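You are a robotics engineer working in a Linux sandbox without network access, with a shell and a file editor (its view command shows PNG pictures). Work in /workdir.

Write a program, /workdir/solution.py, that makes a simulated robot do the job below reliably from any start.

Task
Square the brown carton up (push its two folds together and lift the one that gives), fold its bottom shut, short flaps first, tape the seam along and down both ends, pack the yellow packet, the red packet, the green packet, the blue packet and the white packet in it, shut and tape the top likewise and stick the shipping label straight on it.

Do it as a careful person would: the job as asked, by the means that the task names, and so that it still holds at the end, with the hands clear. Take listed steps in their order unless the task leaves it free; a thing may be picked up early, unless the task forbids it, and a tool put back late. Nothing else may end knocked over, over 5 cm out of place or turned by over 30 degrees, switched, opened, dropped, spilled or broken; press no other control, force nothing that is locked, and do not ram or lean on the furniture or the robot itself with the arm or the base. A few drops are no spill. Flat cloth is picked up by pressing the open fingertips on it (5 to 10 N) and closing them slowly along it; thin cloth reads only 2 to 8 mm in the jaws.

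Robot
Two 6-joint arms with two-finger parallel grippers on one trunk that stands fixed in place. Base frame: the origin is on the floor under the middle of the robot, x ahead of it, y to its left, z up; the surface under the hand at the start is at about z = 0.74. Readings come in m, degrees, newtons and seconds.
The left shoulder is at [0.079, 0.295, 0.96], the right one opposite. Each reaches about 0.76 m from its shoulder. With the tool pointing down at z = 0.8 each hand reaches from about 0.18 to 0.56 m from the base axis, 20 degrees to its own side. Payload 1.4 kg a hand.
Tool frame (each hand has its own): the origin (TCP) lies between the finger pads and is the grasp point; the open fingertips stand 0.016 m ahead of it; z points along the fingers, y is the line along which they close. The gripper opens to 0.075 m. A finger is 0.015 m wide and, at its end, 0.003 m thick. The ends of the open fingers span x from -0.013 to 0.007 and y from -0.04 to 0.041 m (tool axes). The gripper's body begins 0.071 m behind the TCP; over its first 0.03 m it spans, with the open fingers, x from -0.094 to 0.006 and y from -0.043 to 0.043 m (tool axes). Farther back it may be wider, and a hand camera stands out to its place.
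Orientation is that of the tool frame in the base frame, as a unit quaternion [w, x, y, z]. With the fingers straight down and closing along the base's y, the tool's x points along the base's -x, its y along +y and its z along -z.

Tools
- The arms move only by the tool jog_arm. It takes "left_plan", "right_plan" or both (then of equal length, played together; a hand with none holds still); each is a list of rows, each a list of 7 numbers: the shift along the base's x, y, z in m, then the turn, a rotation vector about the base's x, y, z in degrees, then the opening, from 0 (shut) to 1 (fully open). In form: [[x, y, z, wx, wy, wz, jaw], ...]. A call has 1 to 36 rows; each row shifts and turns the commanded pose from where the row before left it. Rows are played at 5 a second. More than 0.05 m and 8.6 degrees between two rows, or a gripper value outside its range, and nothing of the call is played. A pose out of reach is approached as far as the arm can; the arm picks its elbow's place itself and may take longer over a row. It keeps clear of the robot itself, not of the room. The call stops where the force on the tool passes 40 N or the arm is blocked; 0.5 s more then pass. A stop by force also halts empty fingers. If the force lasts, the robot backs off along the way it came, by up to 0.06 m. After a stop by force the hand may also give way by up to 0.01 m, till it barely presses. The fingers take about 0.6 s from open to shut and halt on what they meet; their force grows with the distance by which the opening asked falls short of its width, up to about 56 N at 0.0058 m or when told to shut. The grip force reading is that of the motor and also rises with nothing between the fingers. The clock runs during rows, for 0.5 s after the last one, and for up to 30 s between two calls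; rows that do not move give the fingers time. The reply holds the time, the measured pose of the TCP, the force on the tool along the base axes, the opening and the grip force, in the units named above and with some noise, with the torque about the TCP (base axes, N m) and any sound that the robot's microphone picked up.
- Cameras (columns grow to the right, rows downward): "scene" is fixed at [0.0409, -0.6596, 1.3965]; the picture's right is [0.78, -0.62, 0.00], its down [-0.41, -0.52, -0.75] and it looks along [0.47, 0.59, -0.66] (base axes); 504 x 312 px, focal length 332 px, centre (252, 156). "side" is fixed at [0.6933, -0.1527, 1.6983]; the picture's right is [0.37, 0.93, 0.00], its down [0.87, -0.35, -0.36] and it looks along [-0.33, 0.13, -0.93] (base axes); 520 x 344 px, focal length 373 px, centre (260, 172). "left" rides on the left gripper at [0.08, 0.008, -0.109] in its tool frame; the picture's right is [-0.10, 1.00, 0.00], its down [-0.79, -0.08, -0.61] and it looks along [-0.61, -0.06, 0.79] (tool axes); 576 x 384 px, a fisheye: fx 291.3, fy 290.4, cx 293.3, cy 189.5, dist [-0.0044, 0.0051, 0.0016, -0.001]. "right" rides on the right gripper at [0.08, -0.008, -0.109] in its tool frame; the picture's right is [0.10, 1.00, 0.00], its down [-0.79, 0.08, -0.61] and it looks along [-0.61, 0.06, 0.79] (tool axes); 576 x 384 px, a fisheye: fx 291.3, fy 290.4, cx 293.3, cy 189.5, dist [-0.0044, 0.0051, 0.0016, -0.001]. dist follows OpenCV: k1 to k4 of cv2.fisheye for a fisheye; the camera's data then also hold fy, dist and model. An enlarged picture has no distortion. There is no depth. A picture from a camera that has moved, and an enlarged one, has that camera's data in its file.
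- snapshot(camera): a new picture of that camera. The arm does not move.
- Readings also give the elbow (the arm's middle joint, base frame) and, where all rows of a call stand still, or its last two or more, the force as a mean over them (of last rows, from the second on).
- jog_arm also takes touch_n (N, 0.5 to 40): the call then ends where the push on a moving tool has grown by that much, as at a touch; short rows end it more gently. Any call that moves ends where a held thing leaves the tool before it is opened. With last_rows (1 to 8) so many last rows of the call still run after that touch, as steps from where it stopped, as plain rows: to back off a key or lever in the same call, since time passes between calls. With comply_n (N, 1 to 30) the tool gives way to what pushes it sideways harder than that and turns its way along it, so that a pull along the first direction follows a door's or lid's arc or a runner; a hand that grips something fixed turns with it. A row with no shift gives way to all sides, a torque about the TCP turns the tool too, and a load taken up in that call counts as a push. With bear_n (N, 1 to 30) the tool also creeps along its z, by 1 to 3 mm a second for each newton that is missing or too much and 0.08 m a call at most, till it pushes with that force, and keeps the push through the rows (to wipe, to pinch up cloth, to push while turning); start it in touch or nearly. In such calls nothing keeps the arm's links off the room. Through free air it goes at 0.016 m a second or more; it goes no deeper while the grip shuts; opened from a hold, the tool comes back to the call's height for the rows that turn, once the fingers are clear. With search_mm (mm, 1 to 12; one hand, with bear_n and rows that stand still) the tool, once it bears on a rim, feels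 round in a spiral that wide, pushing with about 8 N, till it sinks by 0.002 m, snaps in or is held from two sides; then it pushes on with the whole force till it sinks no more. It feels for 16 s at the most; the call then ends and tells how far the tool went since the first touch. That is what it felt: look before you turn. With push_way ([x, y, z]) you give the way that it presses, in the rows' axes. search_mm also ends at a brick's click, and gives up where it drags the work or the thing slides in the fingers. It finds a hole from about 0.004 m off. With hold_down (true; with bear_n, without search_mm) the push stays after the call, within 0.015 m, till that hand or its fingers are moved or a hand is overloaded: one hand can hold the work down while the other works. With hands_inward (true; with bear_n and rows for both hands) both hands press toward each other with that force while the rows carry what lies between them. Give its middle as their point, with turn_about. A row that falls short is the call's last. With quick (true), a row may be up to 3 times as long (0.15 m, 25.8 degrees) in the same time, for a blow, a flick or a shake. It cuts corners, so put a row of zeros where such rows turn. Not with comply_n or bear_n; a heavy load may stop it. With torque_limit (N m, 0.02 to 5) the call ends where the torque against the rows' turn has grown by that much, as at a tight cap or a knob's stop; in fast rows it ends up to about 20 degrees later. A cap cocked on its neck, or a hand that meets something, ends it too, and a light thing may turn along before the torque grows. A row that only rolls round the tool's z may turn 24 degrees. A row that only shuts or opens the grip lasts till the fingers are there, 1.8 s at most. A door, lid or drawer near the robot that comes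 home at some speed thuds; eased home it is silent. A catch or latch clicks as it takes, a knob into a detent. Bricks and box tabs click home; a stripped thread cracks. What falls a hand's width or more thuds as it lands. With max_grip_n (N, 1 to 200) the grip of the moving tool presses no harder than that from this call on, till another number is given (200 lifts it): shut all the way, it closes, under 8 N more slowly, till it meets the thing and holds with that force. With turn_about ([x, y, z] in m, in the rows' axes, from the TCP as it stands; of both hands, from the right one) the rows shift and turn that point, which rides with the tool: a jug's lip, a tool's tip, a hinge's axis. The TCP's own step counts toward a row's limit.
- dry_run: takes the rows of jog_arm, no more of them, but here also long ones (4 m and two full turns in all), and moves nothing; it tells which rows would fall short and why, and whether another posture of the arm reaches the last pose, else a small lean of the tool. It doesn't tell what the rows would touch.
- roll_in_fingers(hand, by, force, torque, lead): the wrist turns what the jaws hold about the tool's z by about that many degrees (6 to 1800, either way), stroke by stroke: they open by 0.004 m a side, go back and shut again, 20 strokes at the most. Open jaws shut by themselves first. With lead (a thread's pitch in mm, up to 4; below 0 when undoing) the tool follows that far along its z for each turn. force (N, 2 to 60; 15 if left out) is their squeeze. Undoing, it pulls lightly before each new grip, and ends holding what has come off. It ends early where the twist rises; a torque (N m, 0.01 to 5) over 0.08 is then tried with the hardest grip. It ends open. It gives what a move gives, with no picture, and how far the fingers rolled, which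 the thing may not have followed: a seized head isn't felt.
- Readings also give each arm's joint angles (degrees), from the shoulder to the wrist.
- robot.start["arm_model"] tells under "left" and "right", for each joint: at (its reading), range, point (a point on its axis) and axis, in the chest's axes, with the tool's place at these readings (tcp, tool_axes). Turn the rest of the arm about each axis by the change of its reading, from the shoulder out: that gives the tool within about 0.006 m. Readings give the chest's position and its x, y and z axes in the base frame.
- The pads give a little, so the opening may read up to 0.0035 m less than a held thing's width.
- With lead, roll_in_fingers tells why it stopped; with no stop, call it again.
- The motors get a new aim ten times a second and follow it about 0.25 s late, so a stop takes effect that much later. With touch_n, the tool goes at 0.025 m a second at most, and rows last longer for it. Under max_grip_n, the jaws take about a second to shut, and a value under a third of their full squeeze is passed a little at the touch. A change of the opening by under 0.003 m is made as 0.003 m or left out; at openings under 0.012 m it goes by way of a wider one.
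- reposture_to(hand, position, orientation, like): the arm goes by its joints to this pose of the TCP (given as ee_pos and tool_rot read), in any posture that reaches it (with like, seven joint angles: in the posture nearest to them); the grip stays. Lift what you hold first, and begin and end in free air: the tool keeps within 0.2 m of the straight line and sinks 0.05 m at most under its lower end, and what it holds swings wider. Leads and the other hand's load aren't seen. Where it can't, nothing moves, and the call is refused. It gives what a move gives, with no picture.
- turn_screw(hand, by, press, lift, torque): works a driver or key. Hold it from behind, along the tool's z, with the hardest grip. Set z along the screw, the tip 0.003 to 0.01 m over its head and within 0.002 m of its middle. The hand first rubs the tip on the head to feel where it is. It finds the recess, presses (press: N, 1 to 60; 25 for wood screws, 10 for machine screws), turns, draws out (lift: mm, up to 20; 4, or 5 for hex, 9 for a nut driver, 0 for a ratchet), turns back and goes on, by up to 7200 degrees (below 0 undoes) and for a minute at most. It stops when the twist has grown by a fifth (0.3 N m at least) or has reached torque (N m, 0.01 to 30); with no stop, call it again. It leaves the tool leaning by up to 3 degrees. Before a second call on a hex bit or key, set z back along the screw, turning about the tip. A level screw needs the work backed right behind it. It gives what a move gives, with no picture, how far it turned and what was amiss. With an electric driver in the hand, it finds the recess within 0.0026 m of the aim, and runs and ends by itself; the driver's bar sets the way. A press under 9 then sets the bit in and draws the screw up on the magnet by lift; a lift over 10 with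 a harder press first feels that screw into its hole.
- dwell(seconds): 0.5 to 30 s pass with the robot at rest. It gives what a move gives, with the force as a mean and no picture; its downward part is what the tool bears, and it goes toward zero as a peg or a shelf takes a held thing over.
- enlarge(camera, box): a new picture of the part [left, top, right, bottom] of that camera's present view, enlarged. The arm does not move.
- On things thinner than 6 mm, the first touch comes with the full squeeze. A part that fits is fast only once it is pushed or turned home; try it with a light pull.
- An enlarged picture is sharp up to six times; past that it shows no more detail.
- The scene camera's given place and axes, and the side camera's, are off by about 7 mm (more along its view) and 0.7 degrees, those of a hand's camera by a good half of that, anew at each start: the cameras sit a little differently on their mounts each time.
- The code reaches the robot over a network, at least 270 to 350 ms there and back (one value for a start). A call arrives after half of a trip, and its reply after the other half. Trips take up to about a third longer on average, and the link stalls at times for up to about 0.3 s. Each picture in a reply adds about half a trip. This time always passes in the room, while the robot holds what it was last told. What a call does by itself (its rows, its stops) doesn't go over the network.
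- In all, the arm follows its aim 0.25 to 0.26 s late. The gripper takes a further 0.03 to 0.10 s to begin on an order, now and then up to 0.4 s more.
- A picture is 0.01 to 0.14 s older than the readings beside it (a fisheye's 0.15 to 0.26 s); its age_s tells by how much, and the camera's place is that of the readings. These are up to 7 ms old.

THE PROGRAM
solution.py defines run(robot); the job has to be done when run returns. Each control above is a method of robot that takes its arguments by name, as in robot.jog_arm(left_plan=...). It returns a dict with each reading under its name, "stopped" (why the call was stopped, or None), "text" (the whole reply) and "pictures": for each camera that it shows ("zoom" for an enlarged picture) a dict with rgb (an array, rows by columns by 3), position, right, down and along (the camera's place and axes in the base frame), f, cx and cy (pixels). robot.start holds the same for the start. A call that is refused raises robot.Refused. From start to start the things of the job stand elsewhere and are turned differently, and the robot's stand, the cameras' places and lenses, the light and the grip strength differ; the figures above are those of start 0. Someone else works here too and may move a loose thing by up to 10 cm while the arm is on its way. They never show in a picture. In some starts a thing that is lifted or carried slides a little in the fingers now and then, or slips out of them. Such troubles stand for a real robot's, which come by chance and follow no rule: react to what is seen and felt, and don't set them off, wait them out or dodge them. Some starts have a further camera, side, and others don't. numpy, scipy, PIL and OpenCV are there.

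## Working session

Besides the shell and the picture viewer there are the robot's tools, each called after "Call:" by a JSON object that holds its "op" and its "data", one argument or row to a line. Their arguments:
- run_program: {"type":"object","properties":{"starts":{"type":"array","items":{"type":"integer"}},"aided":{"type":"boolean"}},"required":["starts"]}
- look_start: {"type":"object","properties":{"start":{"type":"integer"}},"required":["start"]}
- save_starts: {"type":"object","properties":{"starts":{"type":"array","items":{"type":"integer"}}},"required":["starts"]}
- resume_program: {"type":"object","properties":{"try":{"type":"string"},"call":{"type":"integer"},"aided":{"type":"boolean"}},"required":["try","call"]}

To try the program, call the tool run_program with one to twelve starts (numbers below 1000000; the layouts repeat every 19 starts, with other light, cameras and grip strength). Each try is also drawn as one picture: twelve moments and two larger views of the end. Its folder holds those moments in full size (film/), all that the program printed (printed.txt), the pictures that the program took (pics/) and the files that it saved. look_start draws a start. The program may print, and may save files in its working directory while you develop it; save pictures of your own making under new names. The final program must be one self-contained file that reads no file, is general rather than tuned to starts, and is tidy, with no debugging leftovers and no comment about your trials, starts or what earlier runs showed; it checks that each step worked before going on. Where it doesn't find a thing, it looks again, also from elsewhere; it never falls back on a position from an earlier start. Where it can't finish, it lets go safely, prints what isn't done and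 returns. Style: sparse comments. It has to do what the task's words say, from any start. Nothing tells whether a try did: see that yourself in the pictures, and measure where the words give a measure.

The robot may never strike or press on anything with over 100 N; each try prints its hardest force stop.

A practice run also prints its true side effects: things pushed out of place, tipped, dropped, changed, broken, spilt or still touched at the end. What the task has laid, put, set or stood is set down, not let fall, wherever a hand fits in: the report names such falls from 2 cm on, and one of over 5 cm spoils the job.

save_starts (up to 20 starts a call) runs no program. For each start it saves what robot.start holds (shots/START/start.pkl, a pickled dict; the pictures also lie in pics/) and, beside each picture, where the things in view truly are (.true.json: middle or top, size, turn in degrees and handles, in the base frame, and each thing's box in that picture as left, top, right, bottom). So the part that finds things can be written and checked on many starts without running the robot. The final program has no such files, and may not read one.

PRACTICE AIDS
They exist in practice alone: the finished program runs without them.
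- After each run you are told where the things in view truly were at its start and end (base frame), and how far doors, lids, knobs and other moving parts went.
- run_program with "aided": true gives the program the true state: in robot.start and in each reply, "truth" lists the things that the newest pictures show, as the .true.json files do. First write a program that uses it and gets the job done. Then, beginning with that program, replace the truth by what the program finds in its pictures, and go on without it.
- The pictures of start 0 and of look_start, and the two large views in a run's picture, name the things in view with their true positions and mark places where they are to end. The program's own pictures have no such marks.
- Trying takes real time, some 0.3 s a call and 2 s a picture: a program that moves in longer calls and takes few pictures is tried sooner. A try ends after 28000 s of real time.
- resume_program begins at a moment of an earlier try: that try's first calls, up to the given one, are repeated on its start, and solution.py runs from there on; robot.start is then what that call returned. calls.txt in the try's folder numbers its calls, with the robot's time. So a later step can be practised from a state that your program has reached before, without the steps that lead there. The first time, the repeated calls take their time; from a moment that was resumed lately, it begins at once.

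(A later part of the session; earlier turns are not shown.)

```bash
cd /workdir; wc -l src/*.py; ls; ls w | head -150
```

```text
   162 src/arm.py
   443 src/carton.py
   215 src/eyes.py
   162 src/geo.py
   131 src/job.py
   246 src/rig.py
   237 src/room.py
   115 src/shapes.py
   164 src/sight.py
   438 src/things.py
  2313 total
last
lc
lg
m.png
mon
old
pics
runs
shots
solution.py
src
start0
states
w
__pycache__
a.png
b.png
ba.py
c.png
cal107.pkl
cal20.pkl
cal22.pkl
cal23.pkl
cal26.pkl
cal34.pkl
cal37.pkl
cal5.pkl
col.py
dev0.py
dog.py
dv.py
e1.py
ed.py
em.py
fake.py
fake0.py
free.pkl
free2.pkl
guns.json
gv.py
gv2.py
hz.py
lay.py
ld.py
lib.pkl
mont.py
plot.py
real.py
sim.py
sq.py
stub.py
t1.py
t10.py
t11.py
t12.py
t13.py
t14.py
t15.py
t16.py
t17.py
t18.py
t18b.py
t2.py
t20.py
t21.py
t22.py
t23.py
t24.py
t25.py
t26.py
t27.py
t28.py
t29.py
t3.py
t30.py
t31.py
t32.py
t33.py
t34.py
t35.py
t36.py
t37.py
t38.py
t39.py
t4.py
t40.py
t41.py
t42.py
t43.py
t44.py
t45.py
t46.py
t47.py
t48.py
t49.py
t5.py
t50.py
t6.py
t60.py
t61.py
t62.py
t63.py
t64.py
t65.py
t66.py
t67.py
t68.py
t69.py
t7.py
t70.py
t8.py
t9.py
t90.py
t91.py
t92.py
tr.py
```

```bash
cd /workdir; cat src/job.py
```

```text
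from things import *

# ---------------------------------------------------------------- the job


class Job:
    def __init__(self, robot):
        self.rig = Rig(robot)
        self.room = Room(self.rig)
        self.carton, self.packets, self.tape, self.label = (
            work(self.rig, self.room) for work in (CartonWork, PacketWork, TapeWork, LabelWork))
        self.spot = None

    def steps(self):
        packing = [(f'packing the {colour} packet', self.pack, colour) for colour in COLOURS]
        return [('looking round', self.look_round), ('laying the tape gun ready', self.ready_gun), ('making room', self.make_room),
                ('squaring the carton', self.carton.square), ('standing it up', self.stand_up),
                ('folding the bottom', self.fold), ('taping the bottom', self.seal),
                ('turning it over', self.flip), ('standing it on its bottom', self.stand_up), *packing,
                ('folding the top', self.fold), ('taping the top', self.seal),
                ('sticking the label on', self.label.stick), ('putting the tape gun back', self.tape.turn_back)]

    def look_round(self):
        room = self.room
        pictures = room.tour()
        room.eyes.calibrate(pictures)
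        room.survey(pictures)

    def hand_sweep(self, h):
        """The spheres that this hand will pass through in squaring the carton."""
        work, flat, loose = self.carton, self.room.carton, ('gun', *COLOURS)
        place = work.best_place(lambda c: work.squaring_ease(c, loose), flat, (flat.yaw, -80, -90), 'square the carton', loose)
        path = np.array(work.squaring(h, place, loose)[1].path())
        return self.rig.arm[h].balls(self.rig.arm[h].ik(path)[0], hand_balls(0)).reshape(-1, 4)

    def ready_gun(self):
        self.rig.park('left')
        self.tape.turn_ready(self.hand_sweep('right'))

    def make_room(self):
        room = self.room
        y = np.clip(apply(room.where['gun'], ROLL)[1] + 0.25, -0.175, -0.15)
        self.spot = Carton(np.interp(room.edge, (0.15, 0.31), (0.39, 0.42)), y, -41, standing=True)
        sweep = self.hand_sweep('left')
        sweep = sweep[sweep[:, 2] - sweep[:, 3] < TABLE + 0.06]

        def in_the_way(places, size):
            rim = apply(places, traced(rectangle(-0.5, 0.5, -0.5, 0.5, 0.5), 4) * size)
            under_hand = gap(np.concatenate([rim, 0 * rim[..., :1]], -1), sweep) < 0.012
            return under_hand | ((rim[..., 1] < y + 0.175) & (rim[..., 0] < self.spot.x + 0.23)).any(-1)

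        self.packets.clear_away(in_the_way)

    def stand_up(self):
        self.carton.stand_up(self.spot)

    def flip(self):
        self.spot = replace(self.spot, x=0.435)
        self.carton.flip(replace(self.spot, x=0.42, yaw=-75))

    def fold(self):
        room, tape = self.room, self.tape

        def ease(carton):
            return min(tape.ease(carton), self.carton.ease(carton)) if apart(carton, self.spot) < 0.06 else -1

        if room.carton.floored:
            room.see_carton()
        self.carton.place_for(ease, self.spot, (-35, -40, -45), 'tape it')
        gun = room.where['gun']
        if tape.reach(gun, TAPING) < 3 or box_gap(carried(gun, GUN_BALLS), room.carton.boxes()) < 0.03:
            tape.bring(tape.rest)
        self.carton.fold_flaps()

    def seal(self):
        if min(self.room.carton.near, self.room.carton.far) < 80 or 'left' in self.rig.idle:
            self.fold()
        self.tape.tape()

    def pack(self, colour):
        self.packets.pack(colour)

    def let_go(self):
        """Draws the hands back from what they touch and sets down what they carry."""
        rig, room = self.rig, self.room
        if room.carton and room.carton.standing and room.carton.near > 80:
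            room.guesses = [replace(room.carton, near=51, far=51), room.carton]
            rig.things['carton'] = room.carton.boxes() + room.guesses[0].boxes()
        for h in HANDS:
            if not rig.load[h].weight:
                if rig.jaw[h] == 0 and rig.opening(h) > 0.0012:
                    rig.grip(h, min(rig.opening(h) + 0.03, STROKE))
                rig.load[h] = Load()
                rig.move(h, rig.arm[h].nearest(shifted(backed(rig.tool(h), 0.035), Z * 0.05)), step=0.015)
        if self.packets.held:
            self.packets.free_hand()
        if self.tape.grasp is not None:
            self.tape.free_hand()

    def recover(self):
        room = self.room
        self.let_go()
        if room.carton and self.spot:
            guess = (room.guesses or [room.carton])[0]
            room.see_carton(HANDS, ['shear'] * (not guess.floored and guess.ends < 30) + ['near', 'far'] * (guess.ends > 30))
        for name in sorted(room.missing):
            room.hunt(name)

    def attempt(self, what, step, *args):
        for _ in range(6):
            try:
                step(*args)
                return True
            except Trouble as trouble:
                print(f'{what}: {trouble}')
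            try:
                self.recover()
            except Trouble as trouble:
                print(f'after {what}: {trouble}')
        return False


def run(robot):
    job = Job(robot)
    steps = job.steps()
    for k, step in enumerate(steps):
        if not job.attempt(*step):
            print('Not done:', ', '.join(what for what, *_ in steps[k:]))
            break
    for h in HANDS:
        job.attempt('clearing the hands', job.rig.park, h)
```

```bash
cd /workdir; cat src/things.py
```

```text
from carton import *

# ---------------------------------------------------------------- packets

SLOTS = {  # along and across the carton, roll; the pitch of the tool and where it holds the packet
    'yellow': (0.06, 0.031, 12, 20, 0.024), 'red': (0.06, -0.031, -7, 20, 0.024),
    'green': (-0.042, 0.031, 12, -3, -0.024), 'blue': (-0.042, -0.031, -5, -3, -0.024), 'white': (0.005, 0, 0, 2, 0)}
FLOOR = TABLE + 0.007


def hover(T, d=0.08):
    return shifted(T, d * unit(Z - T[..., :3, 2]))


def approach(T):
    return np.stack([T, hover(T, 0.03)], -3)


def packet_grasp(size, flip=0, pitch=0, along=0.0, deep=0.009, side=0, twist=0):
    return placed(0, 0, 0, flip + twist) @ pose((along, 0, size[2] / 2 - deep), tool(-Z - X * tan(pitch) - Y * tan(side), X))


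def packet_load(size, grasp):
    radius = size.min() / 2
    middles = grid(*[np.linspace(radius - s / 2, s / 2 - radius, math.ceil(s / radius) - 1) for s in size])
    return Load(np.pad(apply(inv(grasp), middles), ((0, 0), (0, 1)), constant_values=radius), 0.8, inv(grasp)[:3, 3])


class PacketWork:
    def __init__(self, rig, room):
        self.rig, self.room = rig, room
        self.held = None

    def grasps(self, h, colour, awkward=True):
        """Ways in which this hand can take the packet, the best first: (as it is approached, as it is then held)."""
        size, slants = self.room.size[colour], (0, 12, -12, 21, -21)[:5 if awkward else 3]
        ways = grid((0, 180), (0, 15, -15, 30, -30, 42, 54)[:7 if awkward else 6], (0, size[0] / 4), (0.009, 0.003), slants, slants)
        G = np.array([packet_grasp(size, *way) for way in ways])
        ease = self.rig.ease(h, approach(self.room.where[colour] @ G), floor=TABLE)
        cost = np.abs(ways) @ (0, 0.08, 100, -700, 0.4, 0.4) - np.minimum(ease, 10)
        return [(G[k], packet_grasp(size, *ways[k, :4])) for k in np.argsort(cost) if ease[k] > (1.5 if awkward else 4)]

    def gripped(self, h, colour):
        return -0.007 < self.rig.opening(h) - self.room.size[colour][1] < 0.018

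    def free_places(self, colour, region, z=TABLE):
        """Poses on the table at which the packet keeps clear of everything."""
        room, size = self.room, self.room.size[colour]
        x, y, yaw = grid(np.arange(room.edge + 0.04, 0.62, 0.025), np.arange(-0.3, room.wood + 0.06, 0.025), range(0, 360, 20)).T
        places = placed(x, y, z + size[2] / 2, yaw)[region(x, y)]
        rim = apply(places, traced(rectangle(-0.5, 0.5, -0.5, 0.5, 0), 3) * size)
        boxes = self.rig.boxes([colour] + ['carton'] * (z > TABLE))
        clear = np.min([box.distance(rim).min(-1) for box in boxes], 0)
        return places[(clear > 0.022) & (rim[..., 0].min(-1) > room.edge + 0.005)]

    def pick(self, h, colour, grasp, held):
        rig, room = self.rig, self.room
        before = room.where[colour]
        rig.park(OTHER[h])
        rig.travel(h, hover(before @ grasp), STROKE, hold=1)
        if not room.check(h, colour):
            require(shift_between(before, room.where[colour]) < 0.02, f'the {colour} packet has moved')
            rig.travel(h, hover(before @ grasp))
        now = room.where[colour]
        G = now @ placed(0, 0, 0, 180 * (now[:3, 0] @ before[:3, 0] < 0)) @ grasp
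        rig.move(h, [hover(G, 0.035), G], step=0.015, hold=1)
        rig.grip(h, 0, 13, hold=6)
        if not self.gripped(h, colour):
            room.missing.add(colour)
            raise Trouble(f'the {colour} packet is not in the fingers')
        self.held, rig.load[h] = (h, colour, held), packet_load(room.size[colour], held)
        del rig.things[colour]
        rig.move(h, rig.arm[h].nearest(hover(G, 0.05), keep=2), step=0.02)

    def set_down(self, place):
        rig, (h, colour, held) = self.rig, self.held
        D = shifted(place @ held, Z * 0.001)
        rig.travel(h, hover(D, 0.05))
        rig.move(h, [hover(D, 0.025), D], step=0.012, hold=1)
        rig.grip(h, 0.072)
        self.held, rig.load[h] = None, Load()
        self.room.put(colour, place)
        rig.move(h, rig.arm[h].nearest(hover(D, 0.06), keep=2))

    def free_hand(self):
        """Sets down the packet that is held, or notes that it has been lost."""
        rig, (h, colour, held) = self.rig, self.held
        place = rig.tool(h) @ inv(held)
        if self.gripped(h, colour):
            places = self.free_places(colour, lambda x, y: y > -0.1)
            free = self.best_place(h, colour, held, places, norm(places[:, :2, 3] - place[:2, 3]))
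            if free is not None:
                self.set_down(free)
        else:
            self.held, rig.load[h] = None, Load()
            self.room.lose(colour, place[:3, 3])

    def best_place(self, h, colour, held, places, cost):
        ease = self.rig.ease(h, approach(places @ held), 0.072, [colour], floor=TABLE) if len(places) else np.zeros(0)
        return places[np.argmin(np.where(ease > 5, cost - 0.003 * np.minimum(ease, 15), 9))] if (ease > 5).any() else None

    def move(self, h, colour, places, cost, awkward=True):
        """Takes the packet to the cheapest of these places; False if this hand can't."""
        for grasp, held in self.grasps(h, colour, awkward)[:12]:
            place = self.best_place(h, colour, held, places, cost)
            if place is not None:
                self.pick(h, colour, grasp, held)
                self.set_down(place)
                return True
        return False

    def fetch(self, colour):
        """The right hand lays a packet from beyond the flat carton on it, for the left."""
        room, flat = self.room, self.room.carton.at(TABLE)
        if room.carton.shear < 80 or room.where[colour][0, 3] < room.carton.x + 0.1:
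            return False
        places = self.free_places(colour, lambda x, y: (np.abs(apply(inv(flat), np.c_[x, y, 0 * x])[:, :2]) < (0.15, 0.08)).all(1), TABLE + 0.012)
        return self.move('right', colour, places, norm(places[:, :2, 3] - (0.3, 0.1)))

    def clear_away(self, in_the_way):
        """Moves packets to the left, out of the way and into the left hand's reach."""
        room = self.room
        for _ in range(12):
            stray = [c for c in COLOURS if in_the_way(room.where[c], room.size[c]) or not self.grasps('left', c, False)]
            if not stray:
                return
            for colour in stray:
                places = self.free_places(colour, lambda x, y: y > -0.05)
                places = places[~in_the_way(places, room.size[colour] + 0.02)]
                cost = norm(places[:, :2, 3] - room.where[colour][:2, 3]) - 0.5 * places[:, 1, 3] + np.maximum(places[:, 0, 3] - 0.5, 0)
                if self.move('left', colour, places, cost, False) or self.fetch(colour) or self.move('left', colour, places, cost):
                    break
            else:
                raise Trouble(f'the {stray[0]} packet cannot be moved')

    def slot(self, colour):
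        """Where the packet goes in the carton, and how the right hand has to hold it for that."""
        (a, w, roll, pitch, along), size = SLOTS[colour], self.room.size[colour]
        below = max(self.room.size[c][2] for c in COLOURS[:4]) if colour == 'white' else 0
        z = FLOOR + below + (size[2] + size[1] * abs(sin(roll))) / 2
        return self.room.carton.at(z) @ pose((a, w, 0), rot(X, roll) @ rot(Z, 180)), (pitch, along * size[0] / PACKET[0], 0.008)

    def pack(self, colour):
        rig, room = self.rig, self.room
        style = self.slot(colour)[1]
        if room.carton.covers(room.where[colour][:3, 3]):
            del rig.things[colour]
            return

        def handy(places):
            G = np.array([packet_grasp(room.size[colour], flip, *style) for flip in (0, 180)])
            return G, rig.ease('right', approach(places[..., None, :, :] @ G), 0.07, [colour], floor=TABLE)

        if handy(room.where[colour])[1].max() < 2.5:
            places = self.free_places(colour, lambda x, y: y < 0.2)
            ease = handy(places)[1].max(-1)
            places, ease = places[ease > 7], ease[ease > 7]
            if not self.move('left', colour, places, 0.3 * norm(places[:, :2, 3] - room.where[colour][:2, 3]) - 0.005 * np.minimum(ease, 20)):
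                self.make_room(colour)
        G, ease = handy(room.where[colour])
        self.pick('right', colour, G[ease.argmax()], G[ease.argmax()])
        place = self.slot(colour)[0]
        D = place @ packet_grasp(room.size[colour], 0, *style)
        entry = shifted(D, -room.carton.at(0)[:3, 1] * SLOTS[colour][1] / 2)
        way = [rig.arm['right'].nearest(shifted(entry, Z * (z - entry[2, 3])), 0 * Z, 6) for z in (0.975, 0.91, max(0.85, D[2, 3] + 0.05))]
        way += [shifted(D, Z * 0.035)]
        rig.travel('right', way[0])
        rig.move('right', way[1:], step=0.02)
        rig.move('right', shifted(D, Z * 0.002), step=0.01, hold=1)
        require(self.gripped('right', colour), f'the {colour} packet has slipped')
        rig.grip('right', room.size[colour][1] + 0.008)
        self.held, rig.load['right'] = None, Load()
        room.lose(colour, place[:3, 3])
        rig.move('right', way[::-1], step=0.025, hold=1)
        shape = packet_shape(colour, room.size[colour])[:1]
        quality = fit([room.eyes.take('right')], lambda v: moved(shape, place @ placed(v[0], v[1], 0, v[2])), (0, 0, 0), (0.008, 0.008, 4))[1]
        require(quality > 0.3, f'the {colour} packet is not seen in the carton')
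        room.missing.discard(colour)
        del rig.things[colour]

    def make_room(self, colour):
        """Moves the packet that lies nearest to where the hands meet to the far left."""
        room = self.room
        others = sorted((c for c in COLOURS if c != colour and c in self.rig.things), key=lambda c: norm(room.where[c][:2, 3] - (0.33, 0.03)))
        for other in others:
            places = self.free_places(other, lambda x, y: (y > 0.18) | (x > 0.5))
            if self.move('left', other, places, norm(places[:, :2, 3] - room.where[other][:2, 3])):
                break
        raise Trouble(f'there was no place to hand the {colour} packet over')


# ---------------------------------------------------------------- tape

def gun_grasp(tilt, along, height, camera):
    return pose((along, -0.017, height), tool(vec(sin(tilt), 0, -cos(tilt)), camera))


TURNING, TAPING = gun_grasp(30, -0.052, -0.004, -X), gun_grasp(10, -0.042, -0.007, X)
GUN_GRASPS = (TURNING, TAPING, gun_grasp(45, -0.052, -0.004, -X), gun_grasp(30, -0.045, -0.005, X))
STROKES = {  # the roller along the seam and above the rim, the gun's lean, the forces on the end wall and on the top
    'ready': [(0.18, 0.03, -3)],
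    'right end': [(0.165, -0.052, -3), (0.14, -0.052, -3), *[(0.136, z, -3, 6.5) for z in (-0.052, -0.052, -0.01, -0.01)],
                  (0.137, -0.01, -3), (0.139, 0.016, -3)],
    'right half': [(0.118, 0.018, -2), (0.116, 0.013, 0, 0, 7), (0.116, 0.013, 0, 0, 7), (-0.01, 0.013, 0, 1, 7)],
    'left half': [*[(-0.01 - 0.1 * s, 0.013, 48 * s, 1, 7) for s in np.linspace(0, 1, 13)], (-0.125, 0.012, 48, 1, 3), (-0.142, 0.008, 48)],
    'left end': [(-0.146, -0.008, 48), (-0.146, -0.008, 48), *[(-0.136, z, 48, -5.5) for z in (-0.01, -0.01, -0.052, -0.052)]],
    'cut': [(-0.136, -0.052, lean, -5) for lean in (42, 36, 30, 24, 24)] + [(-0.15, -0.05, 30), (-0.17, -0.04, 30)],
    'away': [(-0.17, 0.04, 30), (-0.05, 0.06, 15), (0.1, 0.06, 0)]}
GUN_BALLS = np.array([(*p, 0.03) for p in [*circle(ROLL, 0.028, 6), (0.115, -0.03, 0), (0.128, -0.04, 0), (-0.085, -0.017, 0), (-0.13, -0.017, 0)]])


def gun_load(grasp):
    return Load(carried(inv(grasp), GUN_BALLS), 4.7, apply(inv(grasp), 0.02 * X))


class TapeWork:
    def __init__(self, rig, room):
        self.rig, self.room = rig, room
        self.home = self.rest = self.grasp = None

    def take(self, grasp):
        rig, room = self.rig, self.room
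        before = room.where['gun']
        rig.travel('right', shifted(before @ grasp, Z * 0.1), 0.055, hold=1)
        if not room.check('right', 'gun'):
            require(self.reach(room.where['gun'], grasp) > 1, 'the tape gun has moved')
            rig.travel('right', shifted(room.where['gun'] @ grasp, Z * 0.08), 0.055)
        G = room.where['gun'] @ grasp
        rig.move('right', shifted(G, Z * 0.045), 0.055)
        rig.move('right', G, step=0.01, hold=1)
        rig.settle('right', G)
        width = rig.grip('right', 0, 200, hold=4)
        require(0.015 < width < 0.03, 'the tape gun is not in the fingers')
        self.home = room.where['gun'] if self.home is None else self.home
        self.grasp, rig.load['right'] = grasp, gun_load(grasp)
        del rig.things['gun']
        if grasp is TAPING:
            self.grasp = pose(grasp[:3, 3], rotv(Y * logr((inv(room.where['gun']) @ rig.tool('right') @ inv(grasp))[:3, :3])) @ grasp[:3, :3])
            self.sight(lambda v: pose(Z * v / 1000))
        rig.move('right', shifted(G, Z * 0.025), step=0.01)

    def put(self, T):
        rig, G = self.rig, T @ self.grasp
        if norm((G - rig.tool('right'))[:3, 3]) > 0.13:
            rig.travel('right', shifted(G, Z * 0.06))
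        rig.move('right', shifted(G, Z * 0.025), step=0.015, turn=5)
        rig.move('right', G, step=0.008, hold=1)
        self.grasp, rig.load['right'] = None, Load()
        rig.move('right', G, hold=1)
        rig.grip('right', 0.055)
        self.room.put('gun', T)
        rig.move('right', rig.arm['right'].nearest(shifted(G, Z * 0.09), keep=2))

    def free_hand(self):
        """Lays the gun down, or notes that it has been lost."""
        rig = self.rig
        if 0.015 < rig.opening('right') < 0.03:
            self.put(self.rest)
        else:
            self.room.lose('gun', (rig.tool('right') @ inv(self.grasp))[:3, 3])
            self.grasp, rig.load['right'] = None, Load()

    def reach(self, T, grasp):
        return self.rig.ease('right', [shifted(T @ grasp, Z * up) for up in (0, 0.06)], 0.055, ['gun'])

    def bring(self, target):
        """Lays the gun at the target, in several goes if the wrist can't turn so far in one."""
        for _ in range(4):
            gun = self.room.where['gun']
            if norm((gun - target)[:2, 3]) < 0.012 and angle(gun, target) < 6:
                return
            ways = [(grasp, blend(gun, target, s)) for s in (1, 0.7, 0.4) for grasp in GUN_GRASPS]
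            grasp, T = first_that_fits(ways, lambda way: min(self.reach(gun, way[0]), self.reach(way[1], way[0])), 4, 'move the tape gun')
            self.take(grasp)
            self.put(T)
        raise Trouble('the tape gun cannot be brought to its place')

    def turn_ready(self, keep_off):
        """Turns the gun on the table so that it can be taken for taping, and clear of these spheres."""
        rig, room, gun = self.rig, self.room, self.room.where['gun']
        steps = grid((0, 0.03, -0.03, 0.06, -0.06, 0.1, -0.1), (0, -0.015, -0.03, -0.045, 0.03, 0.06, -0.09), range(-20, 90, 5))
        steps = steps[np.argsort(np.abs(steps) @ (600, 1000, 1))]
        places = [shifted(about(apply(gun, ROLL), Z, turn) @ gun, (dx, dy, 0)) for dx, dy, turn in steps]

        def ease(T):
            roll = apply(T, ROLL)
            if roll[1] < room.right_edge + 0.04 or roll[0] < room.edge + 0.08 or self.reach(T, TAPING) < 1:
                return -1
            return min(self.reach(T, TURNING), self.reach(T, TAPING), 1000 * box_gap(keep_off, room.parts('gun', T)) + 2,
                       1000 * box_gap(carried(T, GUN_BALLS), rig.boxes(['gun'])) + 4)

        self.rest = first_that_fits(places, ease, 9, 'lay the tape gun ready')
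        self.bring(self.rest)

    def turn_back(self):
        self.bring(self.home)

    def sight(self, motion=None):
        """Allows for where the gun sits in the fingers: along its handle, and drooping or else moved as given."""
        gun, pivot = self.rig.tool('right') @ inv(self.grasp), self.grasp[:3, 3]

        def slid(v):
            return (motion(v[0]) if motion else about(pivot, Y, v[0])) @ pose(X * v[1])

        v, quality = fit([self.room.eyes.take('right', False)], lambda v: moved(HUB_SHAPE, gun @ slid(v)), (0, 0), (3, 0.006))
        require(quality > GOOD, 'the tape gun is not in the fingers as it should be')
        self.grasp = inv(slid(v)) @ self.grasp
        require(angle(self.grasp, TAPING) < 12, 'the tape gun has slid in the fingers')

    def roller(self, carton, a, z, lean, push=0, press=0, aside=0):
        """The gun with its roller's middle at a, z; push is toward the carton's left end."""
        R, rim = rot(-Y, lean) @ np.column_stack([-Z, X, -Y]), carton.rim()
        G = rim @ pose(vec(a, aside - 0.001 * push, z) - R @ ROLLER, R)
        return Press(G @ (TAPING if self.grasp is None else self.grasp), rim[:3, :3] @ vec(-push, 0, -press), apply(G, ROLLER))

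    def steady(self, carton, z=0.0, force=0):
        T = carton.rim() @ tip(vec(-0.036, 0.065, z), tool(-Z + level(-70) * tan(27), level(-70)))
        return Press(T, -Z * force)

    def ease(self, carton):
        path = [self.roller(carton, *row) for row in sum(STROKES.values(), [])[::2]]
        return min(self.rig.ease('right', path, 0.022, ['carton', 'gun', *COLOURS], gun_load(TAPING).balls),
                   self.rig.ease('left', [self.steady(carton)], 0, ['carton']))

    def stroke(self, name, aside=0):
        """Plays a stroke and gives what was heard."""
        self.rig.heard.clear()
        step = {'right end': 0.005, 'left end': 0.005, 'away': 0.02, 'ready': 0.015}.get(name, 0.008)
        self.rig.move('right', [self.roller(self.room.carton, *row, aside=aside) for row in STROKES[name]], step=step, turn=4)
        return ' '.join(self.rig.heard)

    def tape(self):
        """Up the right end, along the seam and down the left end. The tape is heard to rip off the roll as it is laid."""
        rig, room, carton = self.rig, self.room, self.room.carton
        self.take(TAPING)
        rig.travel('right', self.roller(carton, *STROKES['ready'][0]).T, hold=1)
        for aside in (0, -0.009, 0.009):
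            self.sight()
            if self.stroke('right end', aside).count('rip') > 1:
                break
            self.stroke('ready')
        else:
            raise Trouble('the tape does not take on the right end')
        require('rip' in self.stroke('right half', aside), 'the tape does not take on the seam')
        rig.move('left', backed(rig.tool('left'), 0.04))
        rig.travel('left', self.steady(carton, 0.035).T, 0)
        rig.move('left', [self.steady(carton), self.steady(carton, 0, 10)], step=0.012, turn=3)
        self.sight()
        self.stroke('left half', aside)
        tail, cut = self.stroke('left end', aside), self.stroke('cut', aside)
        self.stroke('away')
        rig.move('left', [self.steady(carton), backed(self.steady(carton).T, 0.05)], step=0.02)
        self.put(self.rest)
        require('rip' in tail and 'snap' in cut, 'the tape does not take on the left end')
        room.see_carton()
        require(room.on_top('tape', carton.rim()[2, 3], 0.004) > 0.9, 'the tape does not cover the seam')


# ---------------------------------------------------------------- label

def label_grasp(y, z, pitch, twist, side):
    return pose((0, y, z), rot(X, -pitch) @ rot(Z, twist) @ tool(Y, side * X))


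class LabelWork:
    def __init__(self, rig, room):
        self.rig, self.room = rig, room
        self.across = None

    def laid(self, across):
        return self.room.carton.rim() @ placed(0, across, 0, -90)

    def laying(self, across, twist, side):
        return [self.laid(across) @ label_grasp(y, z, 25, twist, side) for y, z in
                ((-0.041, 0.09), (-0.044, 0.045), (-0.048, 0.02), (-0.083, 0.024), (-0.13, 0.07))]

    def peeling(self, pitch, twist, side):
        return [self.room.where['label'] @ label_grasp(y, z, pitch, twist, side) for y, z in
                ((-0.11, 0.01), (-0.082, 0), (-0.052, 0), (-0.056, 0.015), (-0.06, 0.04), (-0.06, 0.09))]

    def dab(self, place, points):
        rig = self.rig
        for x, y in points:
            T = rig.arm['right'].nearest(tip(apply(place, (x, y, 0)), self.room.carton.rim()[:3, :3] @ leaning(-15)), keep=8)
            if norm((rig.tool('right') - T)[:3, 3]) > 0.1:
                rig.travel('right', shifted(T, Z * 0.04), 0)
            rig.move('right', [shifted(rig.tool('right'), Z * 0.015), shifted(T, Z * 0.015)], 0, step=0.02)
            rig.move('right', [T, Press(T, -Z * 7)], step=0.008, hold=1)

    def lay(self):
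        """The left hand peels the label off and holds it over the carton while the right tacks it down."""
        rig, room = self.rig, self.room
        rig.park('right')
        if not room.again('label', room.look(['left'] * 2, room.parts('label', room.where['label'])[1].corners(), ignore=['label'])):
            room.hunt('label')

        def ease(way):
            pitch, twist, side, across = way
            return min(rig.ease('left', self.peeling(pitch, twist, side), 0.024, ['label'], floor=TABLE),
                       rig.ease('left', self.laying(across, twist, side), 0.014, ['carton']))

        ways = [(pitch, twist, side, across) for twist in (0, 15, -15, 30, -30) for pitch in (14, 20, 26)
                for side in (-1, 1) for across in (-0.044, 0.044)]
        pitch, twist, side, self.across = first_that_fits(ways, ease, 8, 'take the label')
        peeling, laying = self.peeling(pitch, twist, side), self.laying(self.across, twist, side)
        rig.travel('left', peeling[0], 0.026)
        rig.move('left', peeling[1:3], step=0.008, hold=1)
        rig.grip('left', 0, 20, hold=6)
        rig.move('left', peeling[3:], step=0.008)
        rig.load['left'] = Load(carried(inv(label_grasp(-0.052, 0, 0, twist, side)),
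                                        np.array([(x, y, z, 0.02) for x in (-0.02, 0.02) for y, z in ((0, -0.008), (0.035, -0.022))])))
        rig.travel('left', laying[0])
        rig.load['left'] = Load()
        rig.move('left', laying[1:3], step=0.008, hold=1)
        self.dab(self.laid(self.across), [(0, 0.04), (0, 0)])
        rig.grip('left', 0.014, hold=4)
        rig.move('left', laying[3], step=0.005, hold=1)
        rig.move('left', laying[4], step=0.02)
        rig.move('right', shifted(rig.tool('right'), Z * 0.04))

    def on_carton(self):
        """Where the label lies on the carton, or None."""
        self.room.see_carton()
        place = self.laid(self.across)
        v, quality = fit(self.room.views, lambda v: moved(LABEL_SHAPE[:1], place @ placed(v[0], v[1], 0, v[2])), (0, 0, 0), (0.01, 0.01, 5))
        return place @ placed(v[0], v[1], 0, v[2]) if quality > GOOD else None

    def stick(self):
        place = None if self.across is None else self.on_carton()
        if place is None:
            self.lay()
            place = self.on_carton()
        require(place is not None, 'the label is not on the carton')
        self.rig.park('left')
        self.dab(place, [(0, -0.04), (0.026, -0.044), (0.026, 0), (0.026, 0.044), (-0.026, 0.044), (-0.026, 0), (-0.026, -0.044)])
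        self.rig.move('right', shifted(self.rig.tool('right'), Z * 0.04))
        if angle(place, self.laid(0)) > 8:
            print(f'The label lies {angle(place, self.laid(0)):.0f} degrees askew.')
```

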